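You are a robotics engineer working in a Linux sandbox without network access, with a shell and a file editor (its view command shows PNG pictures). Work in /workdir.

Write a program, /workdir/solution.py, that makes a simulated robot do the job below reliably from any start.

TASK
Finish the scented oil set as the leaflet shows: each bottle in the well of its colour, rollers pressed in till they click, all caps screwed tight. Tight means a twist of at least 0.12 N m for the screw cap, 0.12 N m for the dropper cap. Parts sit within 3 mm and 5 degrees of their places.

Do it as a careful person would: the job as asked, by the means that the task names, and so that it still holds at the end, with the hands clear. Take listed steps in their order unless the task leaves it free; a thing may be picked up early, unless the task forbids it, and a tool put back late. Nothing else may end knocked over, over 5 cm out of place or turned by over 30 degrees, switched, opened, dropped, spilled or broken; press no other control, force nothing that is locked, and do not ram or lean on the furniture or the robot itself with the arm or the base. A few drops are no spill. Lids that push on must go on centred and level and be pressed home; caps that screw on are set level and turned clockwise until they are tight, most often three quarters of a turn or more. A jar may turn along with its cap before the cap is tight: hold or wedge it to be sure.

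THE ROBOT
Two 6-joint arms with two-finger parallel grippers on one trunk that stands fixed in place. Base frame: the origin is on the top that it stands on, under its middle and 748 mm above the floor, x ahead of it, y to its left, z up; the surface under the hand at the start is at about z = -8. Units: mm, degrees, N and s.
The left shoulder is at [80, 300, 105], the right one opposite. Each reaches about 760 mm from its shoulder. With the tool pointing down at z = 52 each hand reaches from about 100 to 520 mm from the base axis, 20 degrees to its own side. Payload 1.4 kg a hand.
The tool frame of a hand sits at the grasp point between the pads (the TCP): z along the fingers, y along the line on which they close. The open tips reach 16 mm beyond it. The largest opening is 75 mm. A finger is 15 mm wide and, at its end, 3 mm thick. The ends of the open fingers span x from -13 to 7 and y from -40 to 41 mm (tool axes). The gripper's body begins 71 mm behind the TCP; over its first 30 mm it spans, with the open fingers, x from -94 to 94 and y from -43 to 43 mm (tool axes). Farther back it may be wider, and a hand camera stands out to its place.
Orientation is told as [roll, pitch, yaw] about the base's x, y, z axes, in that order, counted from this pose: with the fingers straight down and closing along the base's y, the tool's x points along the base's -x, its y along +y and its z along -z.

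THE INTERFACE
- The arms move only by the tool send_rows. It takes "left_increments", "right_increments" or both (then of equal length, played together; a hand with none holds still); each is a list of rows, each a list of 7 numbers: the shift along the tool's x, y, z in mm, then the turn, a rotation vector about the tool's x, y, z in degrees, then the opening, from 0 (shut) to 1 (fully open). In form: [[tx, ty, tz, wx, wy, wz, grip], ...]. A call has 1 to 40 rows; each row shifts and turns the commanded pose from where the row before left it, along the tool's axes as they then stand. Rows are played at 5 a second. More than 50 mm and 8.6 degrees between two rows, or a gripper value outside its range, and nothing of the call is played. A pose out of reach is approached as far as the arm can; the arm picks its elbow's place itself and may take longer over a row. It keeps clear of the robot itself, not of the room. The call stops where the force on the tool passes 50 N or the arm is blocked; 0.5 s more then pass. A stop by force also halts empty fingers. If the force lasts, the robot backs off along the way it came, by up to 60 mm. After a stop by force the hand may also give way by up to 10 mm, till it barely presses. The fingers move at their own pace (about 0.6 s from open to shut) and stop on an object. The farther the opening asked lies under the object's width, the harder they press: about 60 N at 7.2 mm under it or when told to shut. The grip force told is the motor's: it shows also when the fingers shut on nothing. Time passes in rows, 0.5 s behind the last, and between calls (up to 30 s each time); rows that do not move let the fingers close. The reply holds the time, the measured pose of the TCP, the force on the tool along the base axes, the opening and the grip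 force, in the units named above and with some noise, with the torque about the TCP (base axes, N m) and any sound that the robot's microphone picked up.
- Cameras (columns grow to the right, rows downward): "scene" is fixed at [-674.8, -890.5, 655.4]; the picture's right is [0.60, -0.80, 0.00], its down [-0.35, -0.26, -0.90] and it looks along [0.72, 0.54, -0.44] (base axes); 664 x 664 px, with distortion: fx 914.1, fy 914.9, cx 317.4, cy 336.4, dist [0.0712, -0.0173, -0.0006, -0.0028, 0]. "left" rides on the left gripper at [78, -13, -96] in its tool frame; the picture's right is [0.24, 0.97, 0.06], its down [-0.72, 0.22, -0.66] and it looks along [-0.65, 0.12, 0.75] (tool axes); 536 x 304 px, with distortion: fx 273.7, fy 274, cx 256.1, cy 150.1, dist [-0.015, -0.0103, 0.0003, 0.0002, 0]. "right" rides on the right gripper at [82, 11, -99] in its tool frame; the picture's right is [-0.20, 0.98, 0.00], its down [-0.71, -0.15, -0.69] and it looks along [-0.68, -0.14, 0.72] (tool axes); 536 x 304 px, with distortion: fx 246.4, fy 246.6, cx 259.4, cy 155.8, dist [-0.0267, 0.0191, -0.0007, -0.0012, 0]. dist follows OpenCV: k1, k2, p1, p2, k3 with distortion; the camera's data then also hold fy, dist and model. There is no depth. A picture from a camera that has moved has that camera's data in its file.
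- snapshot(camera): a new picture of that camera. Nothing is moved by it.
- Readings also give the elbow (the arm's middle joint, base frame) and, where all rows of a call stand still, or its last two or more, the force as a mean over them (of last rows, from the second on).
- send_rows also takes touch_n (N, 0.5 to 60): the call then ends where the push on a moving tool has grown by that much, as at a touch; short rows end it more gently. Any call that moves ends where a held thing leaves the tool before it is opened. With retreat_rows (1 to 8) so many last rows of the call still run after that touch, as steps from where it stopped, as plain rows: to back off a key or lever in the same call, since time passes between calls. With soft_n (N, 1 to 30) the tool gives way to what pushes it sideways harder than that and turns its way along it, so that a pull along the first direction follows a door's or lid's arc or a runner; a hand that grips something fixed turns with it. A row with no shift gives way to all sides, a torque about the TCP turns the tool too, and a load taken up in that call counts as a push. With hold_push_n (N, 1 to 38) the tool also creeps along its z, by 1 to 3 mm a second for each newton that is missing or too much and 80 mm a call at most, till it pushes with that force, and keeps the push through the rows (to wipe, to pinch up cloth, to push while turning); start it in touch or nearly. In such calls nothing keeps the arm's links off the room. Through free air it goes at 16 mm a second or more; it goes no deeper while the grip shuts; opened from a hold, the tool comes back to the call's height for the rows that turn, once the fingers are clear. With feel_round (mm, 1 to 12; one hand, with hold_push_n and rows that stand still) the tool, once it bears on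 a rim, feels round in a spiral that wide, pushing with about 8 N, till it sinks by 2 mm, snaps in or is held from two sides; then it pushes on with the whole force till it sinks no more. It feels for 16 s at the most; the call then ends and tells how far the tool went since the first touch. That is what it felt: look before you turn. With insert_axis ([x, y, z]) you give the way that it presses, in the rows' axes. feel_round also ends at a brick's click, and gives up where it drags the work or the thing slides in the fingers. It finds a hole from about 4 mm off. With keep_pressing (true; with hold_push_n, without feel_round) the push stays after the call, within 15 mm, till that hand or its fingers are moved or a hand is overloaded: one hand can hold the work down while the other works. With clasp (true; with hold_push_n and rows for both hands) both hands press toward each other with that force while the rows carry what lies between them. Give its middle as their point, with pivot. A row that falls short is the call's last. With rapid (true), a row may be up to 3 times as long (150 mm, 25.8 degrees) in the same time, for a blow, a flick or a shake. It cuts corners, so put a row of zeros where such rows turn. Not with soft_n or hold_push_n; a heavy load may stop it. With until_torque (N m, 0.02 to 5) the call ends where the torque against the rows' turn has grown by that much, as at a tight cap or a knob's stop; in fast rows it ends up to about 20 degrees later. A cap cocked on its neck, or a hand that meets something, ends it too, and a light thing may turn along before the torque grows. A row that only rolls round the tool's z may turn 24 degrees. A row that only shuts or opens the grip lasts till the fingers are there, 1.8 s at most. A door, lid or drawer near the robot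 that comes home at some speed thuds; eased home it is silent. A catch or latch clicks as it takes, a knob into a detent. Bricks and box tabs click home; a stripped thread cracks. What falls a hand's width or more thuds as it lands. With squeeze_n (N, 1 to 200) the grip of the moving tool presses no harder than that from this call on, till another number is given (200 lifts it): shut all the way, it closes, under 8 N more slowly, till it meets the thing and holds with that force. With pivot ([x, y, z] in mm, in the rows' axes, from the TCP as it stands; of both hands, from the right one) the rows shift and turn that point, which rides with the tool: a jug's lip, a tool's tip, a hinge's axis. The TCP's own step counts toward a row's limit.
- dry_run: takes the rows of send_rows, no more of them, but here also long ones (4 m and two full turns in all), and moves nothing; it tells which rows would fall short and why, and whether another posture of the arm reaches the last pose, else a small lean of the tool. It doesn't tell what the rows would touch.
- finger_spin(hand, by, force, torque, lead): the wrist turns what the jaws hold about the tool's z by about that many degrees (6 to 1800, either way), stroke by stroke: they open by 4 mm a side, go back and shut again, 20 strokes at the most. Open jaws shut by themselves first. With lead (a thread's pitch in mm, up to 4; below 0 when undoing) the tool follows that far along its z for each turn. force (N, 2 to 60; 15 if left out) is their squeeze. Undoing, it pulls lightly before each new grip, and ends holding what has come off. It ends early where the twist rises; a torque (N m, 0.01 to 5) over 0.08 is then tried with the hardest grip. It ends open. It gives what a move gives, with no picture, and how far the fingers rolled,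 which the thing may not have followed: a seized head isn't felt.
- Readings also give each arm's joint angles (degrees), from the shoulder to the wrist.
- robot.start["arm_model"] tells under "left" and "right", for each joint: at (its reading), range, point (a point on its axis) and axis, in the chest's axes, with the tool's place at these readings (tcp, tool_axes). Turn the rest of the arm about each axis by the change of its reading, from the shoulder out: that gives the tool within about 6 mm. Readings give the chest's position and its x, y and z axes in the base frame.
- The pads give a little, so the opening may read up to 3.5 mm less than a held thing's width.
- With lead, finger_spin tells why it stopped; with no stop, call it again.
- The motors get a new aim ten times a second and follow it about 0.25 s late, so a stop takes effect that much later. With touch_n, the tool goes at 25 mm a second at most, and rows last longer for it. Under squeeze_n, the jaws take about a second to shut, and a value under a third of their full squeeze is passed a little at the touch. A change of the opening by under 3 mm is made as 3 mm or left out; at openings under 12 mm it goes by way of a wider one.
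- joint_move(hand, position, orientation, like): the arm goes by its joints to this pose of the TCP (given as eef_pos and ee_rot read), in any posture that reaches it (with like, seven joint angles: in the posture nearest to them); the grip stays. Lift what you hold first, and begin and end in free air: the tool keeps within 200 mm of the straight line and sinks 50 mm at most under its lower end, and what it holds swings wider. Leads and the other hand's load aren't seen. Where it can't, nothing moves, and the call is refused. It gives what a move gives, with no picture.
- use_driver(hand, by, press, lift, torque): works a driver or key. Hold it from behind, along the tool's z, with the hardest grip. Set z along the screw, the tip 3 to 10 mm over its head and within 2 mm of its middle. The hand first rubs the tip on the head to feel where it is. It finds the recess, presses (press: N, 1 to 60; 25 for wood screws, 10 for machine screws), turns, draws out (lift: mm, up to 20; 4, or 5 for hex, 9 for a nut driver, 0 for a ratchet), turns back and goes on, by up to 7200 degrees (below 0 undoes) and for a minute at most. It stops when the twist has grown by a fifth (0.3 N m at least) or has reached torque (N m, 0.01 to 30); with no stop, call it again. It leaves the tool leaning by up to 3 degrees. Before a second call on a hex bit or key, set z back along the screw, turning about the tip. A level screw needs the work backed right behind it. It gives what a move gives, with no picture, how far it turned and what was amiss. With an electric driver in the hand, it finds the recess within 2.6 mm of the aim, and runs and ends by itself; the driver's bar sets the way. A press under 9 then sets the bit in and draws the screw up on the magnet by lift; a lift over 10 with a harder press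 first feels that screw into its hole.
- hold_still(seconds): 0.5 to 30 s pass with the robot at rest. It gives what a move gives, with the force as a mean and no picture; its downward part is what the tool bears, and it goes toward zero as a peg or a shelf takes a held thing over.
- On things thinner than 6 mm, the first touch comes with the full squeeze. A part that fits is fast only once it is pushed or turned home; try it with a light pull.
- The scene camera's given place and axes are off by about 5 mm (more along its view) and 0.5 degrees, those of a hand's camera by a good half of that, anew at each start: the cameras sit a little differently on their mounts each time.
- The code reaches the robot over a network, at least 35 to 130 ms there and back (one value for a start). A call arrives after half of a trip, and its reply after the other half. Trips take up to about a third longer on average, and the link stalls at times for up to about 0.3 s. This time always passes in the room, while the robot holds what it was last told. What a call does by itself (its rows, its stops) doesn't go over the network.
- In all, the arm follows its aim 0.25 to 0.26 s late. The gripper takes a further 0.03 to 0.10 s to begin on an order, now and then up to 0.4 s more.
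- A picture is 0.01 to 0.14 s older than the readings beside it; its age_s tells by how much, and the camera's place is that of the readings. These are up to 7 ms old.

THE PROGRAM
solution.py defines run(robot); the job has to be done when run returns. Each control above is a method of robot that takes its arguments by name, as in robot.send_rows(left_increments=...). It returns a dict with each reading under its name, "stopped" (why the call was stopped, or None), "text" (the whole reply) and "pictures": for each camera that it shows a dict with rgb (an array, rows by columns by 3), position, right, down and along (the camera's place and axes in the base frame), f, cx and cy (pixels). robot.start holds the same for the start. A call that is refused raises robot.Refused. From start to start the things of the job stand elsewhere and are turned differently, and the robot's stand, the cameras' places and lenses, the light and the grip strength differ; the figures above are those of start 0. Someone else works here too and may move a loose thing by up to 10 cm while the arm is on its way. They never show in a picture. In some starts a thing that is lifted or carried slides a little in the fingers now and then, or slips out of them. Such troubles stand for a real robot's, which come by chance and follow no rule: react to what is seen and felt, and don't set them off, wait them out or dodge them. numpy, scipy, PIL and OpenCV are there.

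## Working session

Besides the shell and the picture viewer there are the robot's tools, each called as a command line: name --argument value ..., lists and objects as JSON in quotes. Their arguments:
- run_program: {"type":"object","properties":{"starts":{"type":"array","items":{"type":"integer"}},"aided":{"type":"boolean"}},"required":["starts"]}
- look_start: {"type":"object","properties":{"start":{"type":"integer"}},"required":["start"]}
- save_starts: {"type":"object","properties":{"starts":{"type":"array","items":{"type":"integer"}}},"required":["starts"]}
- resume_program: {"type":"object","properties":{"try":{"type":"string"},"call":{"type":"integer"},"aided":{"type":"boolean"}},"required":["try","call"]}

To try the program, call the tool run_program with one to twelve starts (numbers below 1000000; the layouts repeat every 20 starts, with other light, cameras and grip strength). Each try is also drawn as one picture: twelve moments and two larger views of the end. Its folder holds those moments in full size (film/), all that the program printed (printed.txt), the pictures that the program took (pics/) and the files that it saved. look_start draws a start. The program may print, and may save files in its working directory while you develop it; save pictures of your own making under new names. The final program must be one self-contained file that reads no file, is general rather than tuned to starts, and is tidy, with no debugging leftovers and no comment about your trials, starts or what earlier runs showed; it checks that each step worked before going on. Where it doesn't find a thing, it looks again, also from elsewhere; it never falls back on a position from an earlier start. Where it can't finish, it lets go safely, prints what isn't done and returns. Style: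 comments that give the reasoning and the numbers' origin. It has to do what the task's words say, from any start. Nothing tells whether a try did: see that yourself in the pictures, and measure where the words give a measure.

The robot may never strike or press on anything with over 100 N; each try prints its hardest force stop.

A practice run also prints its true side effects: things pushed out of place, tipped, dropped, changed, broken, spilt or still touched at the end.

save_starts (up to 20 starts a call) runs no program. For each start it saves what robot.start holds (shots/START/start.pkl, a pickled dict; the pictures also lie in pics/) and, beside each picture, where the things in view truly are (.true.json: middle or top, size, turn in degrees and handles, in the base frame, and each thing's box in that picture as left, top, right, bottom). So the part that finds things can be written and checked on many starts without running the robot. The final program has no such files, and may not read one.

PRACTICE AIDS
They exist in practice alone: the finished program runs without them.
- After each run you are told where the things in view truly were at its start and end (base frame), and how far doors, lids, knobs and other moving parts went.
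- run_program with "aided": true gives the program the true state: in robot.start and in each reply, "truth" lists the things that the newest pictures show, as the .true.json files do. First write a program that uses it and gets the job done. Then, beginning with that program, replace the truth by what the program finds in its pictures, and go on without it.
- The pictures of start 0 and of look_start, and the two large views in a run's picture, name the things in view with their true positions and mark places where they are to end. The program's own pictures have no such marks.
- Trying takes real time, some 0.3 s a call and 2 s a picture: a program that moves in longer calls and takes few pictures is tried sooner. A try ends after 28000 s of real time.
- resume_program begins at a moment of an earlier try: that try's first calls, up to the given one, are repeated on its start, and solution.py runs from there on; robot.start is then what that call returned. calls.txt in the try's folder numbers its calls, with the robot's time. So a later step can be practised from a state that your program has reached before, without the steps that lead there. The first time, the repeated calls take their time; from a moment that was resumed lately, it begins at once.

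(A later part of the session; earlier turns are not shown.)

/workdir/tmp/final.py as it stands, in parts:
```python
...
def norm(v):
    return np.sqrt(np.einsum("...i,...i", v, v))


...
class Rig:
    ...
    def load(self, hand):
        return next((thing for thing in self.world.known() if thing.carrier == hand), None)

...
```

run_program --starts '[510,511,512,513,514,515,516,517,518,519]'

```text
start 510: the program ran to its end; ended at 2426 s after 1556 calls; force stops 0; side effects: none; picture: runs/050_start510/film.png
truly, at the start (base frame, mm): lavender oil bottle middle [255.0, 235.0, 27.0], turned 10.0 degrees; rose oil bottle middle [319.0, 339.0, 27.0], turned 52.0 degrees; mint oil bottle middle [399.0, 252.0, 27.0], turned 139.0 degrees; marigold oil bottle middle [455.0, 400.0, 28.0], turned -13.0 degrees; roller insert middle [247.0, -318.0, 1.0], turned 64.0 degrees; screw cap middle [283.0, -129.0, 5.0], turned -19.0 degrees; roller insert middle [273.0, -78.0, 1.0], turned -137.0 degrees; roller insert middle [224.0, -81.0, 1.0], turned 156.0 degrees; screw cap middle [453.0, -19.0, 5.0], turned -117.0 degrees; dropper cap middle [427.0, -319.0, 6.0], turned -45.0 degrees; leaflet middle [618.0, 139.0, 131.0], turned -86.0 degrees; lavender jar middle [618.0, -433.0, 57.0], turned -55.0 degrees; mint jar middle [703.0, -341.0, 68.0], turned -145.0 degrees; camomile jar middle [672.0, 576.0, 68.0], turned -111.0 degrees
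truly, at the end (base frame, mm): lavender oil bottle middle [313.0, 189.0, 32.0], turned -4.0 degrees; rose oil bottle middle [312.0, 132.0, 32.0], turned 87.0 degrees; mint oil bottle middle [312.0, 76.0, 32.0], turned 177.0 degrees; marigold oil bottle middle [311.0, 19.0, 34.0], turned -2.0 degrees; screw cap middle [312.0, 76.0, 68.0], turned 34.0 degrees; screw cap middle [313.0, 189.0, 68.0], turned 46.0 degrees; screw cap middle [312.0, 132.0, 68.0], turned 76.0 degrees; dropper cap middle [311.0, 19.0, 55.0], turned 10.0 degrees; lavender jar middle [618.0, -433.0, 57.0], turned -55.0 degrees
The set is finished.

start 511: the program ran to its end; ended at 2167 s after 1370 calls; force stops 0; side effects: none; picture: runs/050_start511/film.png
truly, at the start (base frame, mm): lavender oil bottle middle [346.0, 248.0, 30.0], turned -150.0 degrees; rose oil bottle middle [183.0, 106.0, 30.0], turned -112.0 degrees; mint oil bottle middle [440.0, 162.0, 30.0], turned -85.0 degrees; marigold oil bottle middle [397.0, 414.0, 32.0], turned -177.0 degrees; roller insert middle [238.0, -26.0, 4.0], turned 109.0 degrees; screw cap middle [141.0, -58.0, 8.0], turned 67.0 degrees; roller insert middle [383.0, -51.0, 4.0], turned -165.0 degrees; screw cap middle [328.0, -85.0, 8.0], turned -110.0 degrees; roller insert middle [375.0, -142.0, 4.0], turned -119.0 degrees; dropper cap middle [185.0, 45.0, 9.0], turned 175.0 degrees; leaflet middle [642.0, 191.0, 133.0], turned -79.0 degrees; lavender jar middle [723.0, -386.0, 64.0], turned -15.0 degrees; camomile jar middle [562.0, 633.0, 66.0], turned -51.0 degrees; mint jar middle [779.0, -274.0, 66.0], turned -49.0 degrees
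truly, at the end (base frame, mm): lavender oil bottle middle [313.0, 182.0, 36.0], turned -83.0 degrees; rose oil bottle middle [321.0, 125.0, 36.0], turned -82.0 degrees; mint oil bottle middle [329.0, 67.0, 36.0], turned -82.0 degrees; marigold oil bottle middle [338.0, 9.0, 38.0], turned 96.0 degrees; screw cap middle [329.0, 67.0, 73.0], turned -73.0 degrees; screw cap middle [313.0, 182.0, 73.0], turned 11.0 degrees; screw cap middle [321.0, 125.0, 73.0], turned -75.0 degrees; dropper cap middle [338.0, 9.0, 60.0], turned -85.0 degrees; camomile jar middle [562.0, 633.0, 66.0], turned -51.0 degrees
Setback: the left arm was stopped: stopped in row 1 (left hand): the held thing left the tool; the commanded pose is now the measured one
The set is finished.

start 512: the program ran to its end; ended at 2598 s after 1659 calls; force stops 0; side effects: none; picture: runs/050_start512/film.png
truly, at the start (base frame, mm): lavender oil bottle middle [429.0, 569.0, 31.0], turned -168.0 degrees; rose oil bottle middle [366.0, 604.0, 31.0], turned -21.0 degrees; mint oil bottle middle [428.0, 250.0, 31.0], turned 161.0 degrees; marigold oil bottle middle [330.0, 443.0, 33.0], turned 168.0 degrees; roller insert middle [80.0, -21.0, 3.0], turned 115.0 degrees; screw cap middle [302.0, 16.0, 7.0], turned -9.0 degrees; screw cap middle [271.0, -174.0, 7.0], turned -144.0 degrees; screw cap middle [383.0, 197.0, 7.0], turned 138.0 degrees; dropper cap middle [286.0, 85.0, 8.0], turned 128.0 degrees; lavender jar middle [638.0, -215.0, 64.0], turned -123.0 degrees; mint jar middle [619.0, -106.0, 65.0], turned -81.0 degrees; rose petal jar middle [701.0, -579.0, 64.0], turned -78.0 degrees
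truly, at the end (base frame, mm): lavender oil bottle middle [282.0, 394.0, 38.0], turned 180.0 degrees; mint oil bottle middle [288.0, 267.0, 38.0], turned 180.0 degrees; marigold oil bottle middle [291.0, 203.0, 40.0], turned -179.0 degrees; screw cap middle [288.0, 267.0, 77.0], turned 114.0 degrees; screw cap middle [282.0, 394.0, 77.0], turned -6.0 degrees; dropper cap middle [291.0, 203.0, 64.0], turned 50.0 degrees; copper helmet middle [282.0, -788.0, 25.0], turned -87.0 degrees; leaflet middle [609.0, 373.0, 131.0], turned -86.0 degrees; copper column middle [397.0, -773.0, 28.0], turned -88.0 degrees
Setback: the left arm was stopped: stopped in row 8 (left hand): the held thing left the tool; the commanded pose is now the measured one
The set is finished.

start 513: the program ran to its end; ended at 2127 s after 1353 calls; force stops 0; side effects: none; picture: runs/050_start513/film.png
truly, at the start (base frame, mm): lavender oil bottle middle [317.0, 72.0, 33.0], turned -40.0 degrees; rose oil bottle middle [246.0, 342.0, 33.0], turned -104.0 degrees; mint oil bottle middle [36.0, 106.0, 33.0], turned -159.0 degrees; marigold oil bottle middle [358.0, 463.0, 36.0], turned 43.0 degrees; roller insert middle [116.0, 80.0, 5.0], turned 119.0 degrees; screw cap middle [391.0, -173.0, 9.0], turned 33.0 degrees; roller insert middle [299.0, 3.0, 5.0], turned 72.0 degrees; screw cap middle [391.0, 45.0, 9.0], turned -56.0 degrees; roller insert middle [217.0, -183.0, 5.0], turned -104.0 degrees; screw cap middle [279.0, -140.0, 9.0], turned 93.0 degrees; dropper cap middle [105.0, -101.0, 10.0], turned -125.0 degrees; leaflet middle [524.0, 150.0, 138.0], turned -72.0 degrees; lavender jar middle [703.0, -386.0, 64.0], turned -13.0 degrees; mint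 jar middle [724.0, -228.0, 73.0], turned -109.0 degrees; camomile jar middle [465.0, 707.0, 73.0], turned -22.0 degrees
truly, at the end (base frame, mm): lavender oil bottle middle [202.0, 187.0, 40.0], turned 12.0 degrees; rose oil bottle middle [219.0, 124.0, 40.0], turned -78.0 degrees; mint oil bottle middle [236.0, 62.0, 40.0], turned 12.0 degrees; marigold oil bottle middle [252.0, -1.0, 42.0], turned -77.0 degrees; screw cap middle [219.0, 124.0, 80.0], turned 19.0 degrees; screw cap middle [236.0, 62.0, 80.0], turned 33.0 degrees; screw cap middle [202.0, 187.0, 80.0], turned 87.0 degrees; dropper cap middle [252.0, -1.0, 66.0], turned 142.0 degrees; leaflet middle [524.0, 150.0, 138.0], turned -72.0 degrees
The set is finished.

start 514: the program ran to its end; ended at 2156 s after 1363 calls; force stops 0; side effects: none; picture: runs/050_start514/film.png
truly, at the start (base frame, mm): lavender oil bottle middle [222.0, -110.0, 34.0], turned 172.0 degrees; rose oil bottle middle [414.0, -55.0, 34.0], turned 99.0 degrees; mint oil bottle middle [240.0, -11.0, 34.0], turned 112.0 degrees; marigold oil bottle middle [379.0, 223.0, 36.0], turned -76.0 degrees; roller insert middle [423.0, 107.0, 6.0], turned 79.0 degrees; screw cap middle [434.0, -411.0, 10.0], turned 15.0 degrees; roller insert middle [370.0, -16.0, 6.0], turned -83.0 degrees; screw cap middle [475.0, -241.0, 10.0], turned 145.0 degrees; roller insert middle [209.0, -350.0, 6.0], turned 65.0 degrees; screw cap middle [300.0, -442.0, 10.0], turned 42.0 degrees; dropper cap middle [219.0, -280.0, 11.0], turned -27.0 degrees; mint jar middle [682.0, -427.0, 72.0], turned -138.0 degrees; camomile jar middle [666.0, 503.0, 72.0], turned -47.0 degrees; leaflet middle [642.0, -39.0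, 130.0], turned -90.0 degrees; lavender jar middle [629.0, -581.0, 66.0], turned -35.0 degrees
truly, at the end (base frame, mm): lavender oil bottle middle [326.0, 116.0, 40.0], turned 176.0 degrees; mint oil bottle middle [316.0, -12.0, 40.0], turned 173.0 degrees; marigold oil bottle middle [312.0, -76.0, 43.0], turned 174.0 degrees; screw cap middle [316.0, -12.0, 81.0], turned -128.0 degrees; screw cap middle [321.0, 52.0, 81.0], turned -114.0 degrees; dropper cap middle [312.0, -76.0, 67.0], turned -134.0 degrees
Setback: the right arm was stopped: stopped in row 5 (right hand): the held thing left the tool; the commanded pose is now the measured one
The set is finished.

start 515: the program ran to its end; ended at 2108 s after 1311 calls; force stops 0; side effects: none; picture: runs/050_start515/film.png
truly, at the start (base frame, mm): lavender oil bottle middle [149.0, 155.0, 25.0], turned -148.0 degrees; rose oil bottle middle [359.0, 175.0, 25.0], turned -146.0 degrees; mint oil bottle middle [300.0, 163.0, 25.0], turned -120.0 degrees; marigold oil bottle middle [81.0, 138.0, 27.0], turned -155.0 degrees; roller insert middle [230.0, -328.0, 0.0], turned 32.0 degrees; screw cap middle [355.0, -231.0, 4.0], turned -47.0 degrees; roller insert middle [512.0, -325.0, 0.0], turned 58.0 degrees; screw cap middle [382.0, -86.0, 4.0], turned 48.0 degrees; roller insert middle [226.0, -233.0, 0.0], turned 104.0 degrees; screw cap middle [362.0, -350.0, 4.0], turned -134.0 degrees; dropper cap middle [217.0, -122.0, 5.0], turned -49.0 degrees; leaflet middle [587.0, 123.0, 122.0], turned -76.0 degrees; mint jar middle [705.0, -320.0, 72.0], turned -109.0 degrees; camomile jar middle [554.0, 578.0, 72.0], turned -118.0 degrees; lavender jar middle [751.0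, -488.0, 59.0], turned -118.0 degrees
truly, at the end (base frame, mm): lavender oil bottle middle [297.0, 84.0, 31.0], turned -172.0 degrees; rose oil bottle middle [308.0, 29.0, 31.0], turned -171.0 degrees; mint oil bottle middle [319.0, -26.0, 31.0], turned -82.0 degrees; marigold oil bottle middle [330.0, -81.0, 33.0], turned -81.0 degrees; screw cap middle [308.0, 29.0, 66.0], turned -106.0 degrees; screw cap middle [319.0, -26.0, 66.0], turned -42.0 degrees; screw cap middle [297.0, 84.0, 66.0], turned 174.0 degrees; dropper cap middle [330.0, -81.0, 54.0], turned -56.0 degrees
Setback: the cap doesn't go in
The set is finished.

start 516: the program ran to its end; ended at 2044 s after 1355 calls; force stops 0; side effects: none; picture: runs/050_start516/film.png
truly, at the start (base frame, mm): lavender oil bottle middle [444.0, 139.0, 28.0], turned -35.0 degrees; rose oil bottle middle [359.0, 188.0, 28.0], turned 125.0 degrees; mint oil bottle middle [224.0, 187.0, 28.0], turned 140.0 degrees; marigold oil bottle middle [287.0, 456.0, 30.0], turned 176.0 degrees; roller insert middle [184.0, -178.0, 3.0], turned -177.0 degrees; screw cap middle [248.0, 13.0, 7.0], turned 164.0 degrees; roller insert middle [270.0, -130.0, 3.0], turned -95.0 degrees; screw cap middle [482.0, -59.0, 7.0], turned -163.0 degrees; roller insert middle [220.0, -46.0, 3.0], turned 179.0 degrees; screw cap middle [442.0, -14.0, 7.0], turned -83.0 degrees; dropper cap middle [162.0, -258.0, 8.0], turned 58.0 degrees; mint jar middle [675.0, -242.0, 65.0], turned -36.0 degrees; leaflet middle [620.0, 102.0, 129.0], turned -88.0 degrees; lavender jar middle [754.0, -435.0, 64.0], turned -59.0 degrees; camomile jar middle [585.0, 643.0, 65.0], turned -59.0 degrees
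truly, at the end (base frame, mm): lavender oil bottle middle [291.0, 195.0, 34.0], turned 6.0 degrees; mint oil bottle middle [303.0, 81.0, 34.0], turned 93.0 degrees; marigold oil bottle middle [308.0, 24.0, 36.0], turned -176.0 degrees; screw cap middle [291.0, 195.0, 70.0], turned 25.0 degrees; screw cap middle [303.0, 81.0, 70.0], turned 128.0 degrees; dropper cap middle [308.0, 24.0, 57.0], turned 155.0 degrees
Setback: the mint doesn't go in
The set is finished.

start 517: the program ran to its end; ended at 2114 s after 1355 calls; force stops 0; side effects: none; picture: runs/050_start517/film.png
truly, at the start (base frame, mm): lavender oil bottle middle [444.0, -73.0, 26.0], turned -75.0 degrees; rose oil bottle middle [99.0, 140.0, 26.0], turned 45.0 degrees; mint oil bottle middle [193.0, -11.0, 26.0], turned 94.0 degrees; marigold oil bottle middle [124.0, 47.0, 28.0], turned -140.0 degrees; roller insert middle [398.0, -37.0, -2.0], turned 76.0 degrees; screw cap middle [201.0, 148.0, 2.0], turned 137.0 degrees; screw cap middle [285.0, -197.0, 2.0], turned -173.0 degrees; roller insert middle [321.0, -435.0, -2.0], turned 10.0 degrees; screw cap middle [389.0, -189.0, 2.0], turned 117.0 degrees; dropper cap middle [299.0, -478.0, 3.0], turned 1.0 degrees; mint jar middle [576.0, -442.0, 62.0], turned -106.0 degrees; leaflet middle [634.0, 54.0, 119.0], turned -89.0 degrees; lavender jar middle [622.0, -605.0, 51.0], turned -70.0 degrees
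truly, at the end (base frame, mm): lavender oil bottle middle [316.0, 85.0, 33.0], turned -9.0 degrees; rose oil bottle middle [309.0, 21.0, 33.0], turned 81.0 degrees; mint oil bottle middle [302.0, -42.0, 33.0], turned 81.0 degrees; marigold oil bottle middle [295.0, -105.0, 35.0], turned 82.0 degrees; screw cap middle [302.0, -42.0, 72.0], turned -90.0 degrees; screw cap middle [309.0, 21.0, 72.0], turned -47.0 degrees; dropper cap middle [295.0, -105.0, 58.0], turned -67.0 degrees; mint jar middle [576.0, -442.0, 62.0], turned -106.0 degrees
The set is finished.

start 518: the program ran to its end; ended at 2439 s after 1492 calls; force stops 0; side effects: none; picture: runs/050_start518/film.png
truly, at the start (base frame, mm): lavender oil bottle middle [375.0, 255.0, 32.0], turned -158.0 degrees; rose oil bottle middle [437.0, 406.0, 32.0], turned 129.0 degrees; mint oil bottle middle [268.0, 321.0, 32.0], turned 51.0 degrees; marigold oil bottle middle [378.0, 95.0, 34.0], turned 86.0 degrees; roller insert middle [438.0, 180.0, 3.0], turned 102.0 degrees; roller insert middle [375.0, 212.0, 3.0], turned -110.0 degrees; screw cap middle [202.0, -62.0, 7.0], turned -67.0 degrees; roller insert middle [17.0, -139.0, 3.0], turned 49.0 degrees; screw cap middle [190.0, 70.0, 7.0], turned 79.0 degrees; dropper cap middle [382.0, 18.0, 9.0], turned -36.0 degrees; mint jar middle [601.0, -281.0, 69.0], turned -117.0 degrees; leaflet middle [573.0, 123.0, 125.0], turned -98.0 degrees; lavender jar middle [598.0, -420.0, 57.0], turned -106.0 degrees
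truly, at the end (base frame, mm): lavender oil bottle middle [309.0, 248.0, 38.0], turned -102.0 degrees; rose oil bottle middle [299.0, 184.0, 38.0], turned 169.0 degrees; mint oil bottle middle [289.0, 120.0, 38.0], turned 78.0 degrees; marigold oil bottle middle [279.0, 56.0, 40.0], turned 80.0 degrees; screw cap middle [299.0, 184.0, 79.0], turned 136.0 degrees; screw cap middle [309.0, 248.0, 79.0], turned 115.0 degrees; screw cap middle [289.0, 120.0, 79.0], turned 56.0 degrees; dropper cap middle [382.0, 18.0, 9.0], turned -36.0 degrees; lavender jar middle [598.0, -420.0, 57.0], turned -106.0 degrees; mint jar middle [601.0, -281.0, 69.0], turned -117.0 degrees
Setback: the right arm was stopped: right hand out of reach, approached as far as the arm can
Setback: no grip on the dropper
Setback: no grip on the dropper
Setback: no grip on the dropper
Setback: no grip on the dropper
Setback: no grip on the dropper
Setback: no grip on the dropper
Setback: no grip on the dropper
Setback: no grip on the dropper
Setback: no grip on the dropper
Setback: no grip on the dropper
Setback: no grip on the dropper
Setback: no grip on the dropper
Setback: no grip on the dropper
Setback: no grip on the dropper
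Setback: too many tries
Not done: dropper (marigold)

start 519: the program ran to its end; ended at 2079 s after 1274 calls; force stops 0; side effects: none; picture: runs/050_start519/film.png
truly, at the start (base frame, mm): lavender oil bottle middle [224.0, 239.0, 28.0], turned 138.0 degrees; rose oil bottle middle [239.0, 402.0, 28.0], turned 62.0 degrees; mint oil bottle middle [351.0, 150.0, 28.0], turned -55.0 degrees; marigold oil bottle middle [226.0, 315.0, 30.0], turned 72.0 degrees; roller insert middle [367.0, 72.0, 0.0], turned 35.0 degrees; screw cap middle [296.0, -209.0, 4.0], turned -101.0 degrees; roller insert middle [208.0, -302.0, 0.0], turned -87.0 degrees; screw cap middle [159.0, -58.0, 4.0], turned 54.0 degrees; roller insert middle [296.0, -381.0, 0.0], turned -147.0 degrees; screw cap middle [205.0, -112.0, 4.0], turned -11.0 degrees; dropper cap middle [416.0, 0.0, 5.0], turned -103.0 degrees; leaflet middle [552.0, 199.0, 115.0], turned -68.0 degrees; camomile jar middle [499.0, 584.0, 66.0], turned -104.0 degrees; mint jar middle [747.0, -303.0, 66.0], turned -44.0 degrees; lavender jar middle [768.0, -493.0, 53.0], turned -72.0 degrees
truly, at the end (base frame, mm): lavender oil bottle middle [267.0, 104.0, 34.0], turned -170.0 degrees; rose oil bottle middle [281.0, 42.0, 34.0], turned 10.0 degrees; mint oil bottle middle [295.0, -20.0, 34.0], turned 11.0 degrees; marigold oil bottle middle [309.0, -82.0, 36.0], turned -77.0 degrees; screw cap middle [295.0, -20.0, 74.0], turned 145.0 degrees; screw cap middle [281.0, 42.0, 74.0], turned 98.0 degrees; screw cap middle [267.0, 104.0, 74.0], turned -177.0 degrees; dropper cap middle [353.0, -30.0, 5.0], turned 19.0 degrees; camomile jar middle [499.0, 584.0, 66.0], turned -104.0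 degrees; leaflet middle [552.0, 199.0, 115.0], turned -68.0 degrees
Setback: no grip on the dropper
Setback: no grip on the dropper
Setback: no grip on the dropper
Setback: no grip on the dropper
Setback: no grip on the dropper
Setback: no grip on the dropper
Setback: no grip on the dropper
Setback: no grip on the dropper
Setback: no grip on the dropper
Setback: no grip on the dropper
Setback: no grip on the dropper
Setback: no grip on the dropper
Setback: no grip on the dropper
Setback: no grip on the dropper
Setback: too many tries
Not done: dropper (marigold)
```

```bash
cd /workdir && cat src/h_plan.py; for s in 518 519; do ls runs/050_start$s/pics | grep png | sort -n | tail -14 | tr '\n' ' '; echo; tail -5 runs/050_start$s/calls.txt; done
```

```text
# ----------------------------------------------------------------------------------------
# Choosing grips. The small parts lie on their sides and have to end upright. The hand
# takes them leaning one way and sets them down leaning the other way.
# ----------------------------------------------------------------------------------------
# held: the thing's pose in the tool's axes. A grip that isn't firm only serves to get it into the open.
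Grip = collections.namedtuple("Grip", "held width opening liking firm")
Hold = collections.namedtuple("Hold", "merit hand grip spin")  # spin: about the thing's axis
Carry = collections.namedtuple("Carry", "merit take give thing colour spare")
GOOD_ENOUGH = 7.5  # the merit of a carry with some mm of room and some degrees for the joints
# Where a thing is gripped: height on its axis, how much lower the tips reach when they
# come from above, how far past the axis when they come from the side, and the radius there.
# The first place is the best; the others are for things that are hard to get at.
GRIP_PLACES = {"roller": [(3.9, 2.7, 5.2, ROLLER_RADIUS), (3.9, 1, 2.5, ROLLER_RADIUS), (-6, -1.5, 4, PLUG_RADIUS)],
               "cap": [(19, 7, 8, CAP_RADIUS), (26, 3, 3, CAP_RADIUS), (5, 3, 3, CAP_RADIUS)],
               "dropper": [(9, 4.5, 8.5, COLLAR_RADIUS), (9, 2, 3, COLLAR_RADIUS), (36, 4, 6, BULB_RADIUS)],
               **dict.fromkeys(COLOURS, [(46, 8, 8, SMALL_BOTTLE.half), (52, 5, 4, SMALL_BOTTLE.half),
                                         (65, 4, 4, NECK_RADIUS + 1)]),
               "marigold": [(49, 8, 10, BIG_BOTTLE.half), (55, 5, 4, BIG_BOTTLE.half), (69, 4, 4, NECK_RADIUS + 1)]}
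RISE = 50  # mm that the hand comes straight down, and goes straight up again
LEANS = [0, 15, 30, 40, 46, 52, 58, 63, 68, 73, 90, 105, 120, 135, 180]


def side_grip(kind, scale, lean, slack, place=0):
    """The pads on opposite sides, with the thing's top leaning toward the camera."""
    height, lower, bite, radius = np.multiply(GRIP_PLACES[kind][place], scale)
    sine, cosine = np.sin(lean * RAD), np.cos(lean * RAD)
    past = (bite - TIP_HALF) * sine + TIP_HALF * (1 - abs(cosine)) * np.sign(sine)
    if kind == "roller" and 46 < lean < 80 and not place:  # else the slanted edges would bear on the neck
        height += 11 * np.tan((lean - 46) * RAD)
    held = shift(*TIP_MIDDLE) @ turn("y", 180 - lean) @ shift(past, 0, lower * cosine - height)
    liking = slack / 4 - abs(lean) / 40 * (kind in COLOURS) - 1.5 * place
    return Grip(held, 2 * radius, 2 * radius + slack, liking, place <= (kind in COLOURS))


def cross_grip(kind, scale, yaw, lean):
    """The pads on the two ends, or askew across the thing, for one that lies against a wall."""
    _, _, bite, radius = np.multiply(GRIP_PLACES[kind][0], scale)
    corners = scale * SHAPES[kind].bounds.corners
    if kind == "dropper":  # by its collar, where that stands out over the bulb
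        corners, bite = scale * SHAPES[kind].solids[0].corners, -radius / 2
    held = turn("z", yaw) @ turn("x", 90) @ shift(z=-scale * MIDDLE[kind])
    across = apply(held, corners)[:, 1]
    centred = shift(1, np.ptp(across) / 2 - across.max(), lean / 12 - bite)
    held = shift(*TIP_MIDDLE) @ turn("y", -lean) @ centred @ held
    return Grip(held, np.ptp(across), np.ptp(across) + 7, -1.0 * (yaw % 180 > 0), False)


def all_grips(kind, scale):
    leans = sorted({sign * lean for lean in LEANS for sign in (1, -1)})[1:]
    grips = [side_grip(kind, scale, lean, slack) for lean in leans for slack in (11, 5)]
    grips += [side_grip(kind, scale, lean, 7, place) for lean in range(-160, 181, 20) for place in (1, 2)]
    if kind not in COLOURS:
        grips += [cross_grip(kind, scale, end + yaw, lean) for end in (0, 180) for lean in (0, 20, 35)
                  for yaw in ((0,) if kind == "dropper" else (0, -25, 25, -50, 50))]
    return {(hand, index): grip for hand in SIDE for index, grip in enumerate(grips)}


def from_above_table(rig, hand, grip, tools):
    """Which poses of the tool have the jaws about level and the whole hand over the table.
    A grip that is only planned needs room to turn out 3 degrees otherwise."""
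    own = rig.hand_balls(hand, grip.opening)
    margins = 0.3 + own[:, 3] + 3 * RAD * np.maximum(-own[:, 2], 0) * (not rig.load(hand))
    over = (apply(tools, own[:, :3])[..., 2] > margins).all(1)
    return over & (np.abs(tools[:, 2, 1]) < 0.4) & (tools[:, 2, 2] < -0.15)


def holds(rig, thing, pose, grips, rise=RISE):
    """For each hand's grips, the best way to hold a thing at a pose and to lift it from there.
    The merit counts room for the hand and for the joints, jaws that close level, and the view."""
    world, best, aim = rig.world, {}, apply(pose, GRIP_PLACES[thing.kind][0][0] * Z)
    spins = QUARTERS if thing.kind in COLOURS else turn("z", np.arange(0, 360, 10))
    bodies, heights = world.bodies([thing]), shift(z=[0, 10, rise / 2, rise])[:, None]
    for (hand, index), grip in grips.items():
        tools = pose @ spins @ inv(grip.held)
        if not (usable := from_above_table(rig, hand, grip, tools)).any():
            continue
        tools = heights @ tools
        q = world.joints(hand, tools)
        room = np.minimum(joint_room(q[:2]).min(0), joint_room(q[2:]).min(0) + 8)
        if not (usable := usable & (room > 1)).any():
            continue
        tools, q = tools[:, usable], q[:, usable]
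        gaps = rig.clearance(hand, q.reshape(-1, 6), grip.opening, [thing], table=-4).reshape(4, -1).min(0)
        if gaps.max() <= 0.8:
            continue
        # The other camera tells most if it can look along the line on which the jaws close.
        facing = np.abs(tools[0, :, :3, 1] @ unit(shoulder(OTHER[hand]) - pose[:3, 3])) * (pose[2, 2] > 0.9)
        blind = hidden(aim, (tools[2] @ world.mount(hand))[:, :3, 3], bodies)
        tried = sum(np.exp(-(norm(q[1] - mishap) / 35) ** 2) for mishap in thing.mishaps[hand])
        merits = (2 * np.log(np.clip(gaps, 0.8, 9)) - 99 * (gaps <= 0.8)
                  + np.minimum(room[usable], 16) / 8 - np.abs(q[0, :, 4] - 90) / 90
                  - 8 * np.abs(tools[0, :, 2, 1]) + facing - 2 * blind - 2.5 * tried)
        best[hand, index] = Hold(merits.max() + rig.whim(), hand, grip, spins[usable][merits.argmax()])
    return best


def best_grips(rig, found, pose):
    """The best grips of some holds, of those that also suit a thing that rests like this."""
    ranked = sorted(found.items(), key=lambda item: -item[1].merit - item[1].grip.liking)
    return dict([(key, hold.grip) for key, hold in ranked
                 if from_above_table(rig, hold.hand, hold.grip, pose @ QUARTERS @ inv(hold.grip.held)).any()][:24])


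def best_carry(first, second):
    """The best grip that serves at two poses: its merit and its two holds, or None."""
    pairs = [(min(a.merit, b.merit) + (a.merit + b.merit) / 4 + a.grip.liking, a, b)
             for key, a in first.items() if (b := second.get(key))]
    return max(pairs, key=lambda pair: pair[0], default=None)


def open_rests(world, thing, axes):
    """Sets of poses in which a thing may be put down: upright if its foot is wide, lying, or else
    with these axes, from which it will find its own rest."""
    choices = [np.eye(4)] * (thing.kind not in ("roller", "dropper")) + [turn("y", 90), axes]
    rests = np.array([set_down(thing.kind, choice, np.arange(0, 360, 30)) for choice in choices])
    rests[..., :3, 3] *= world.scale
    return list(rests)


def spare_places(rig, thing, rests, goal, *legs):
    """Poses on open table where a thing can be put down for a new grip, the likeliest first: near
    its goal, and in easy reach for the grips that bring it there and for those that take it on."""
    world = rig.world
    places = np.stack(grid(np.arange(140, 501, 36), np.arange(-576, 577, 36), [0]), 1)
    room = np.minimum(room_at(places + 10 * Z, world.bodies([thing]), 90), on_map(world.table, places) - 50)
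    place, rest = grid(np.nonzero(room > (72 if thing.kind == "dropper" else 42))[0], range(len(rests)))
    poses, places = shift(*places[place].T) @ rests[rest], places[place]
    merits = room[place] / 30 - norm(places - goal[:3, 3]) / 400 - (places[:, 0] < 170)
    merits += rig.random.random(len(poses))
    for grips, weight in zip(legs, (3, 1)):
        best = np.full(len(poses), -40.0)
        for (hand, _), grip in grips.items():
            to_tools = QUARTERS @ inv(grip.held)
            for to_tool in to_tools[from_above_table(rig, hand, grip, shift(z=8) @ rests[0] @ to_tools)]:
                best = np.maximum(best, joint_room(world.joints(hand, poses @ to_tool)))
        merits += np.minimum(best, 16) / 8 + 2 * weight * (best > 2)
    return poses[np.argsort(-merits)[:16]]


def holds_on(rig, thing):
    return holds(rig, thing, rig.world.pose(thing), all_grips(thing.kind, rig.world.scale))


def plans_via_spare(rig, thing, here, there, goal):
    """Carries from the holds here to spare places, judged also by how it goes on from those to
    the holds there, if it is to go on."""
    world, plans = rig.world, []
    tipping = {key: grip for key, grip in all_grips(thing.kind, world.scale).items()
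               if grip.firm and -0.72 < grip.held[2, 2] < -0.5}  # from lying to upright
    *proper, as_it_is = open_rests(world, thing, world.pose(thing))
    for rests in (*proper, as_it_is):
        if plans and rests is as_it_is or not (bring := best_grips(rig, here, rests[0])):
            continue
        fetch = best_grips(rig, there or {}, rests[0]) or tipping
        for pose in spare_places(rig, thing, rests, goal, bring, fetch):
            between = holds(rig, thing, pose, bring | fetch)
            if first := best_carry(here, between):
                second = first if there is None else best_carry(between, there)
                onward = second[0] if second else len(between.keys() & fetch.keys()) / 4 - 20
                plans.append(Carry(min(first[0], onward) - 2, *first[1:], thing, None, pose))
                if plans[-1].merit > GOOD_ENOUGH:
                    return plans
    return plans


def plan_aside(rig, things):
    """A carry that takes the first of these things that can be gripped out of the way, or None."""
    for thing in things:
        if plans := plans_via_spare(rig, thing, holds_on(rig, thing), None, rig.world.pose(thing)):
            return max(plans, key=lambda plan: plan.merit)
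    return None


def plan_carry(rig, options, seats, loose):
    """The best carry, out of pairs of a thing and a colour's seat. Where no grip serves at both
    ends, the thing goes to a spare place; where there is no grip at all, its neighbour does."""
    world, here, there, plans = rig.world, {}, {}, []
    for thing, colour in options:
        if thing not in here:
            here[thing] = holds_on(rig, thing)
        if colour not in there:
            firm = {key: grip for key, grip in all_grips(thing.kind, world.scale).items() if grip.firm}
            there[colour] = holds(rig, thing, seat_pose(world, seats[colour]), firm, seats[colour].entry + 25)
        if direct := best_carry(here[thing], there[colour]):
            plans.append(Carry(*direct, thing, colour, None))
    if not any(plan.merit > GOOD_ENOUGH for plan in plans):
        thing, colour = max(options, key=lambda option: (len(here[option[0]]), len(there[option[1]])))
        plans += plans_via_spare(rig, thing, here[thing], there[colour], seat_pose(world, seats[colour]))
    if not plans:
        distances = {other: min(norm(world.middle(other) - world.middle(stuck)) for stuck in here)
                     for other in loose if other not in here and other.anchor is not None}
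        neighbours = [other for other in sorted(distances, key=distances.get) if distances[other] < 110]
        if aside := plan_aside(rig, neighbours):
            return aside
        raise NoWay(f"no grip on the {options[0][0].kind}")
    best = max(plans, key=lambda plan: plan.merit)
    log("plan", best.thing.kind, world.middle(best.thing).round(), best.merit, best.take.hand, "lean", round(np.arctan2(best[1].grip.held[0, 2], -best[1].grip.held[2, 2]) / RAD), "slack", round(best[1].grip.opening - best[1].grip.width), "w", round(best[1].grip.width), best[1].merit, best[2].merit, len(plans), best.colour or best.spare[:2, 3].round())  # DEV
    return best


def plan_delivery(rig, carry, seats, goal):
    """Where a held thing can go with the grip that it truly has: the best of the seats, or else
    the first spare place that will do. Returns the carry to there."""
    world, thing = rig.world, carry.thing
    grips = {(thing.carrier, 0): carry.take.grip._replace(held=world.own_pose(thing))}
    plans = [carry._replace(give=hold, colour=colour) for colour, seat in seats.items()
             for hold in holds(rig, thing, seat_pose(world, seat), grips, seat.entry + 25).values()]
    if plans:
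        log("deliver", [(plan.colour, round(plan.give.merit)) for plan in plans])  # DEV
        return max(plans, key=lambda plan: plan.give.merit)
    spare = [] if carry.spare is None else [carry.spare]
    spare += [pose for rests in open_rests(world, thing, DOWN @ world.own_pose(thing))
              for pose in spare_places(rig, thing, rests, goal, grips)]
    for drop, pose in itertools.product((0, 3, 8), spare):  # the fingers may stand out beyond it
        for hold in holds(rig, thing, shift(z=drop) @ pose, grips).values():
            log("deliver", drop, pose[:2, 3].round())  # DEV
            return carry._replace(give=hold, colour=None, spare=pose)
    raise NoWay(f"nowhere to put the {thing.kind}")


1530_right.png 1532_right.png 1534_right.png 1536_right.png 1538_right.png 1540_right.png 1542_right.png 1544_right.png 1548_left.png 1550_left.png 1552_left.png 1554_left.png 1556_left.png 1558_left.png 
1487 2432.2 s snapshot
1488 2435.8 s send_rows
1489 2435.8 s snapshot
1490 2438.5 s send_rows
1491 2439.3 s joint_move
1196_left.png 1198_left.png 1200_left.png 1201_right.png 1208_left.png 1209_right.png 1212_left.png 1237_left.png 1239_left.png 1244_left.png 1246_left.png 1248_left.png 1336_left.png 1338_left.png 
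1270 2071.2 s snapshot
1271 2075.1 s send_rows
1272 2075.2 s snapshot
1273 2078.5 s send_rows
1274 2079.3 s joint_move
```

View /workdir/runs/050_start519/film.png

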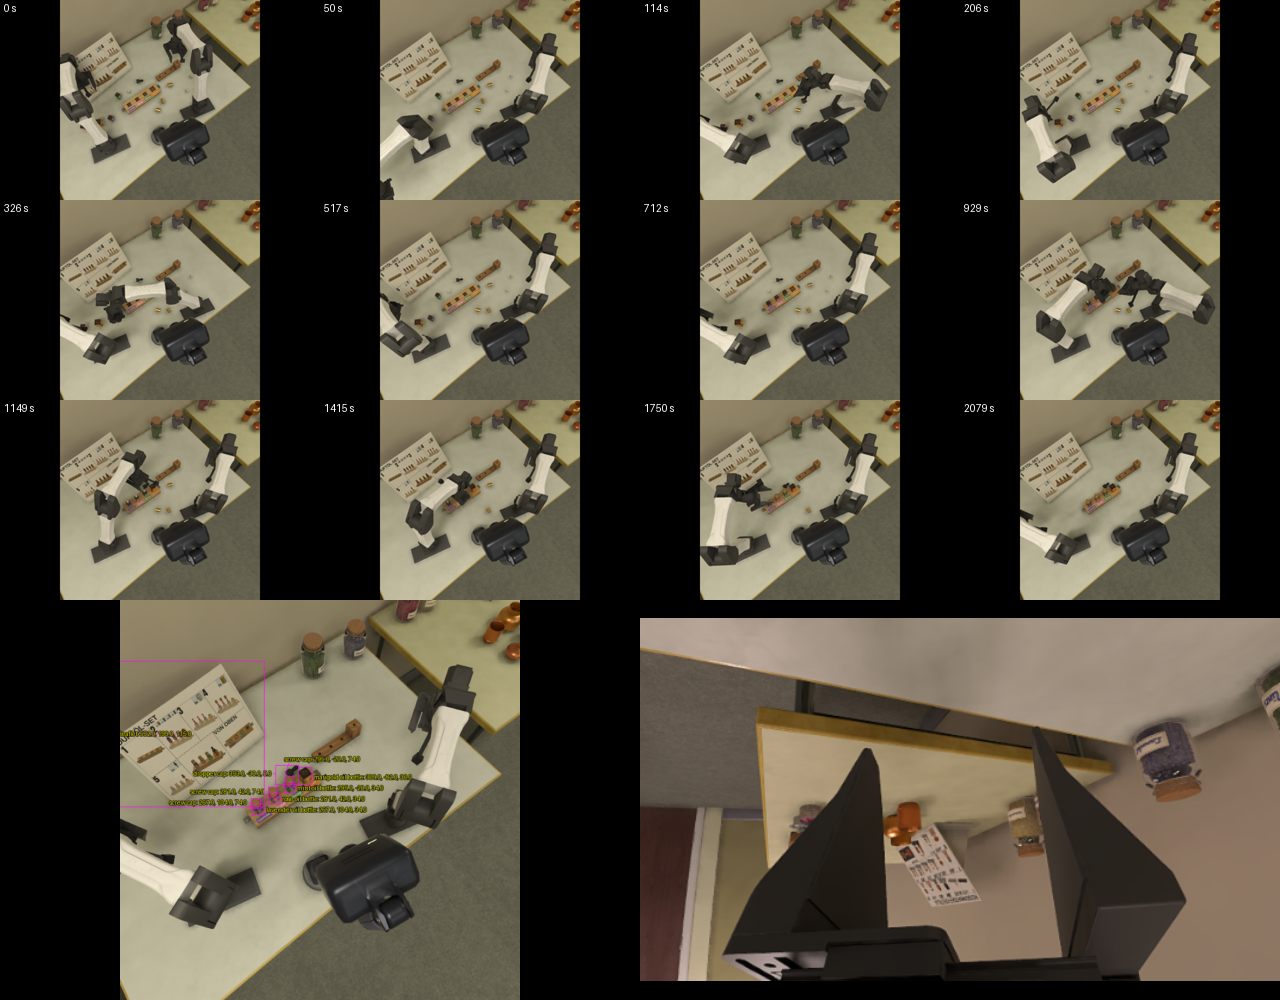

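View /workdir/runs/050_start518/film.png

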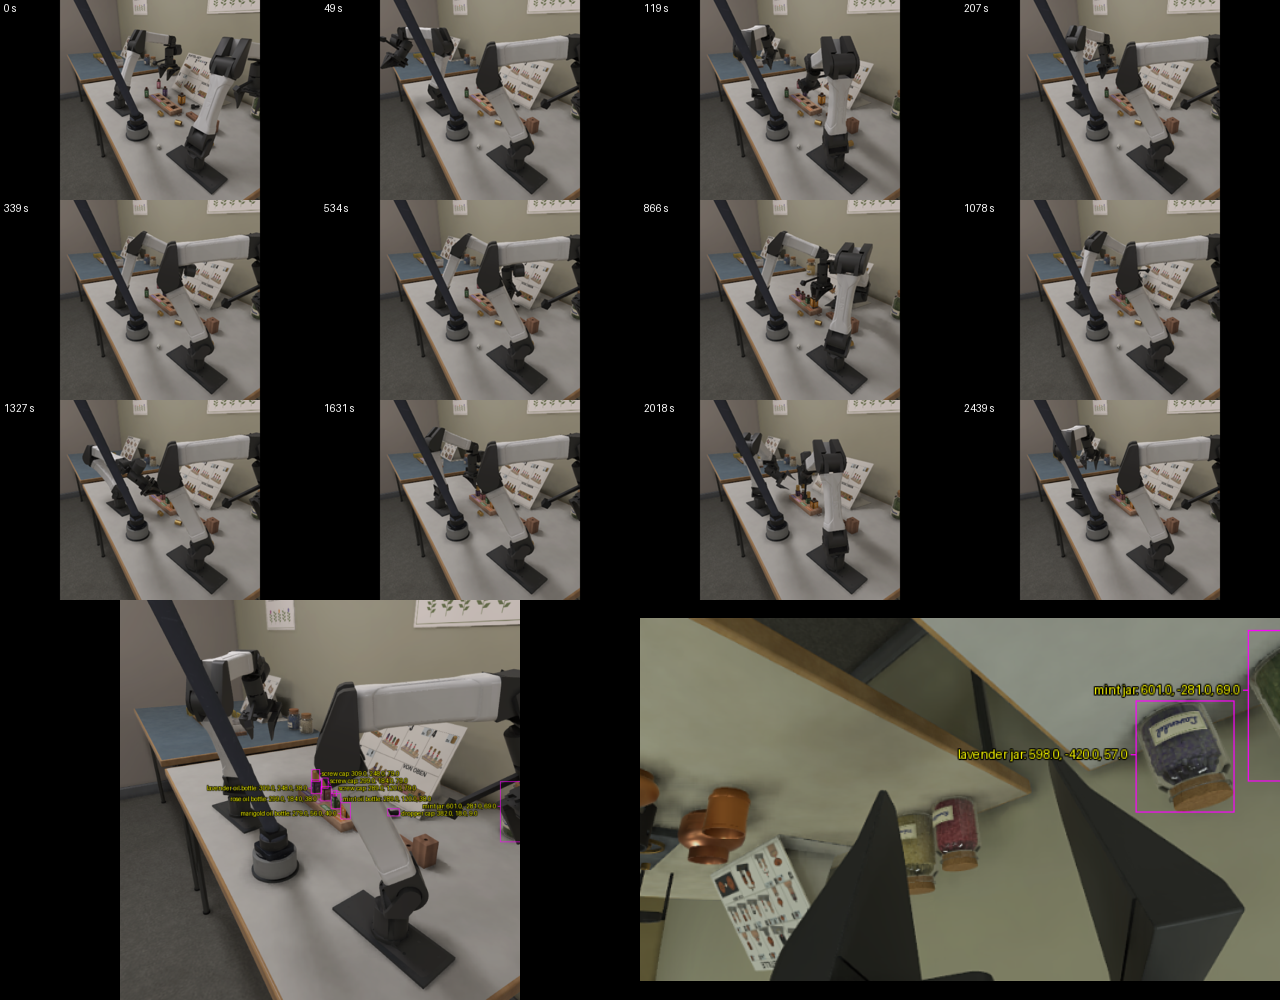

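```bash
cd /workdir && cat > tmp/vp.py <<'E'
"""vp RUN x y z from to [n]: crops of un-aided pictures round a point"""
import json,glob,numpy as np,re,cv2,sys
run=sys.argv[1];P=np.array(sys.argv[2:5],float);a,b=map(int,sys.argv[5:7]);N=int((sys.argv+['18'])[7])
num=lambda f:int(re.findall(r'\d+',f.split('/')[-1])[0])
out=[]
for f in sorted(glob.glob(f'/workdir/runs/{run}/pics/*t.json'),key=num):
    if not a<=num(f)<=b: continue
    d=json.load(open(f));q=np.array([d['right'],d['down'],d['along']])@(P-d['position'])
    if q[2]<=0 or np.linalg.norm(q)>450: continue
    u=d['f']*q[0]/q[2]+d['cx'];v=d['f']*q[1]/q[2]+d['cy']
    if 30<u<506 and 10<v<290 and not(abs(u-250)<v-100): out.append((f,u,v,q[2]))
print(len(out))
out=[out[i] for i in sorted(set(np.linspace(0,len(out)-1,N).astype(int)))]
ims=[]
for f,u,v,z in out:
    s=260/(220*260/z);im=cv2.warpAffine(cv2.imread(f[:-4]+'png'),np.array([[s,0,130-s*u],[0,s,130-s*v]]),(260,260),flags=cv2.INTER_CUBIC)
    cv2.putText(im,str(num(f)),(4,16),0,.5,(0,255,255));ims.append(im)
ims+=[0*ims[0]]*(-len(ims)%6)
cv2.imwrite('/workdir/tmp/a.png',np.vstack([np.hstack(ims[i:i+6]) for i in range(0,len(ims),6)]))
E
python3 tmp/vp.py 050_start519 385 -15 5 0 2000 18; cp tmp/a.png tmp/b.png; python3 tmp/vp.py 050_start518 382 18 9 100 2000 12; python3 -c "
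import cv2,numpy as np
cv2.imwrite('tmp/a.png',np.vstack([cv2.imread('tmp/b.png'),cv2.imread('tmp/a.png')]))"; dev/use
```

```text
89
70
```

View /workdir/tmp/a.png

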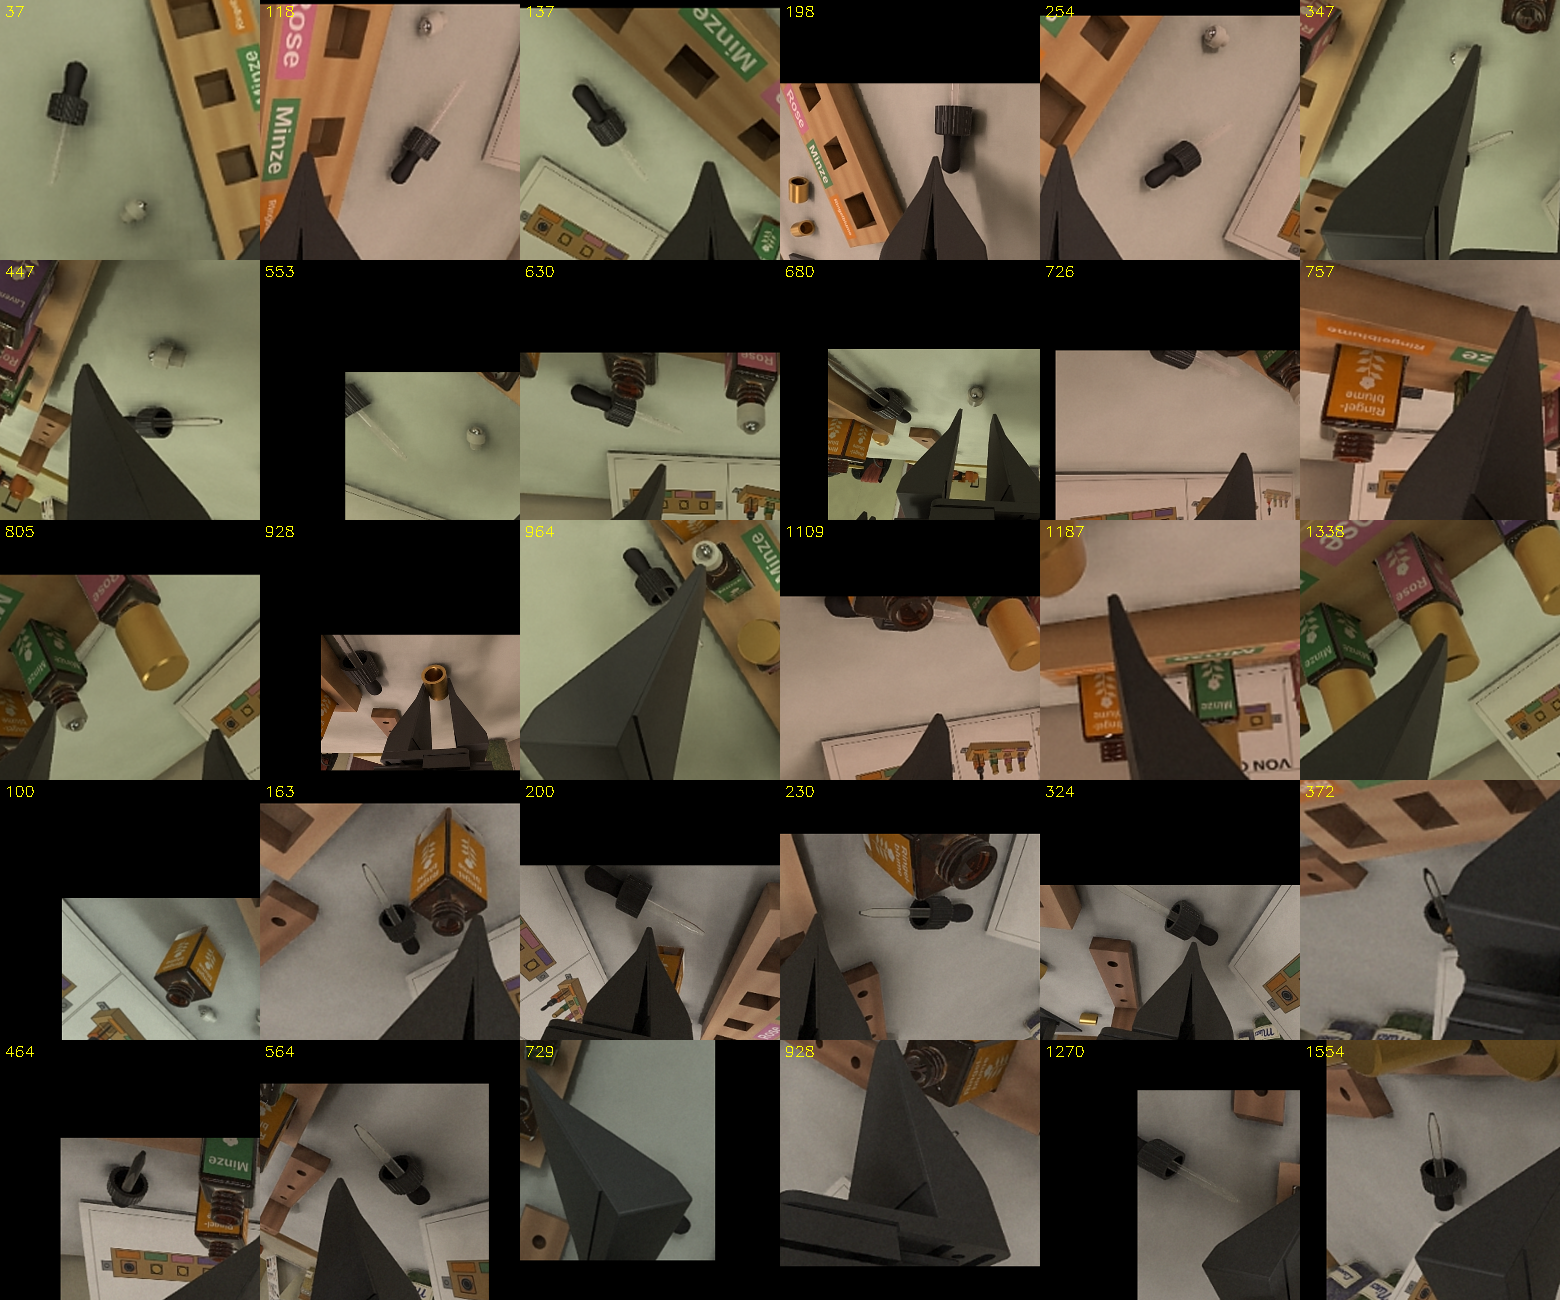

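run_program --starts '[518,519]' --aided true

```text
start 518: the program ran to its end; ended at 2050 s after 1168 calls; force stops 0; side effects: none; picture: runs/051_start518/film.png
truly, at the start (base frame, mm): lavender oil bottle middle [375.0, 255.0, 32.0], turned -158.0 degrees; rose oil bottle middle [437.0, 406.0, 32.0], turned 129.0 degrees; mint oil bottle middle [268.0, 321.0, 32.0], turned 51.0 degrees; marigold oil bottle middle [378.0, 95.0, 34.0], turned 86.0 degrees; roller insert middle [438.0, 180.0, 3.0], turned 102.0 degrees; roller insert middle [375.0, 212.0, 3.0], turned -110.0 degrees; screw cap middle [202.0, -62.0, 7.0], turned -67.0 degrees; roller insert middle [17.0, -139.0, 3.0], turned 49.0 degrees; screw cap middle [190.0, 70.0, 7.0], turned 79.0 degrees; dropper cap middle [382.0, 18.0, 9.0], turned -36.0 degrees; mint jar middle [601.0, -281.0, 69.0], turned -117.0 degrees; leaflet middle [573.0, 123.0, 125.0], turned -98.0 degrees; lavender jar middle [598.0, -420.0, 57.0], turned -106.0 degrees
truly, at the end (base frame, mm): lavender oil bottle middle [280.0, 55.0, 38.0], turned -99.0 degrees; rose oil bottle middle [299.0, 184.0, 38.0], turned 172.0 degrees; mint oil bottle middle [289.0, 120.0, 38.0], turned 83.0 degrees; marigold oil bottle middle [270.0, -18.0, 37.0], turned -10.0 degrees; roller insert middle [438.0, 180.0, 3.0], turned 102.0 degrees; screw cap middle [189.0, -263.0, 7.0], turned -16.0 degrees; roller insert middle [375.0, 212.0, 3.0], turned -110.0 degrees; screw cap middle [404.0, -289.0, 7.0], turned 179.0 degrees; roller insert middle [60.0, -167.0, 3.0], turned -59.0 degrees; screw cap middle [190.0, 70.0, 7.0], turned 79.0 degrees; dropper cap middle [382.0, 18.0, 9.0], turned -36.0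 degrees; lavender jar middle [598.0, -420.0, 57.0], turned -106.0 degrees; mint jar middle [601.0, -281.0, 69.0], turned -117.0 degrees
too many tries
{'bottle': ['marigold'], 'roller': ['lavender', 'rose', 'mint'], 'cap': ['lavender', 'rose', 'mint'], 'dropper': ['marigold']} 1427

start 519: the program ran to its end; ended at 2107 s after 1301 calls; force stops 0; side effects: none; picture: runs/051_start519/film.png
truly, at the start (base frame, mm): lavender oil bottle middle [224.0, 239.0, 28.0], turned 138.0 degrees; rose oil bottle middle [239.0, 402.0, 28.0], turned 62.0 degrees; mint oil bottle middle [351.0, 150.0, 28.0], turned -55.0 degrees; marigold oil bottle middle [226.0, 315.0, 30.0], turned 72.0 degrees; roller insert middle [367.0, 72.0, 0.0], turned 35.0 degrees; screw cap middle [296.0, -209.0, 4.0], turned -101.0 degrees; roller insert middle [208.0, -302.0, 0.0], turned -87.0 degrees; screw cap middle [159.0, -58.0, 4.0], turned 54.0 degrees; roller insert middle [296.0, -381.0, 0.0], turned -147.0 degrees; screw cap middle [205.0, -112.0, 4.0], turned -11.0 degrees; dropper cap middle [416.0, 0.0, 5.0], turned -103.0 degrees; leaflet middle [552.0, 199.0, 115.0], turned -68.0 degrees; camomile jar middle [499.0, 584.0, 66.0], turned -104.0 degrees; mint jar middle [747.0, -303.0, 66.0], turned -44.0 degrees; lavender jar middle [768.0, -493.0, 53.0], turned -72.0 degrees
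truly, at the end (base frame, mm): lavender oil bottle middle [267.0, 104.0, 34.0], turned -169.0 degrees; rose oil bottle middle [281.0, 42.0, 34.0], turned 10.0 degrees; mint oil bottle middle [295.0, -20.0, 34.0], turned 10.0 degrees; marigold oil bottle middle [310.0, -82.0, 36.0], turned -79.0 degrees; screw cap middle [295.0, -20.0, 74.0], turned 175.0 degrees; screw cap middle [281.0, 42.0, 74.0], turned 98.0 degrees; screw cap middle [267.0, 104.0, 74.0], turned 167.0 degrees; dropper cap middle [310.0, -82.0, 60.0], turned 89.0 degrees; leaflet middle [552.0, 199.0, 115.0], turned -68.0 degrees
{} 1699
```

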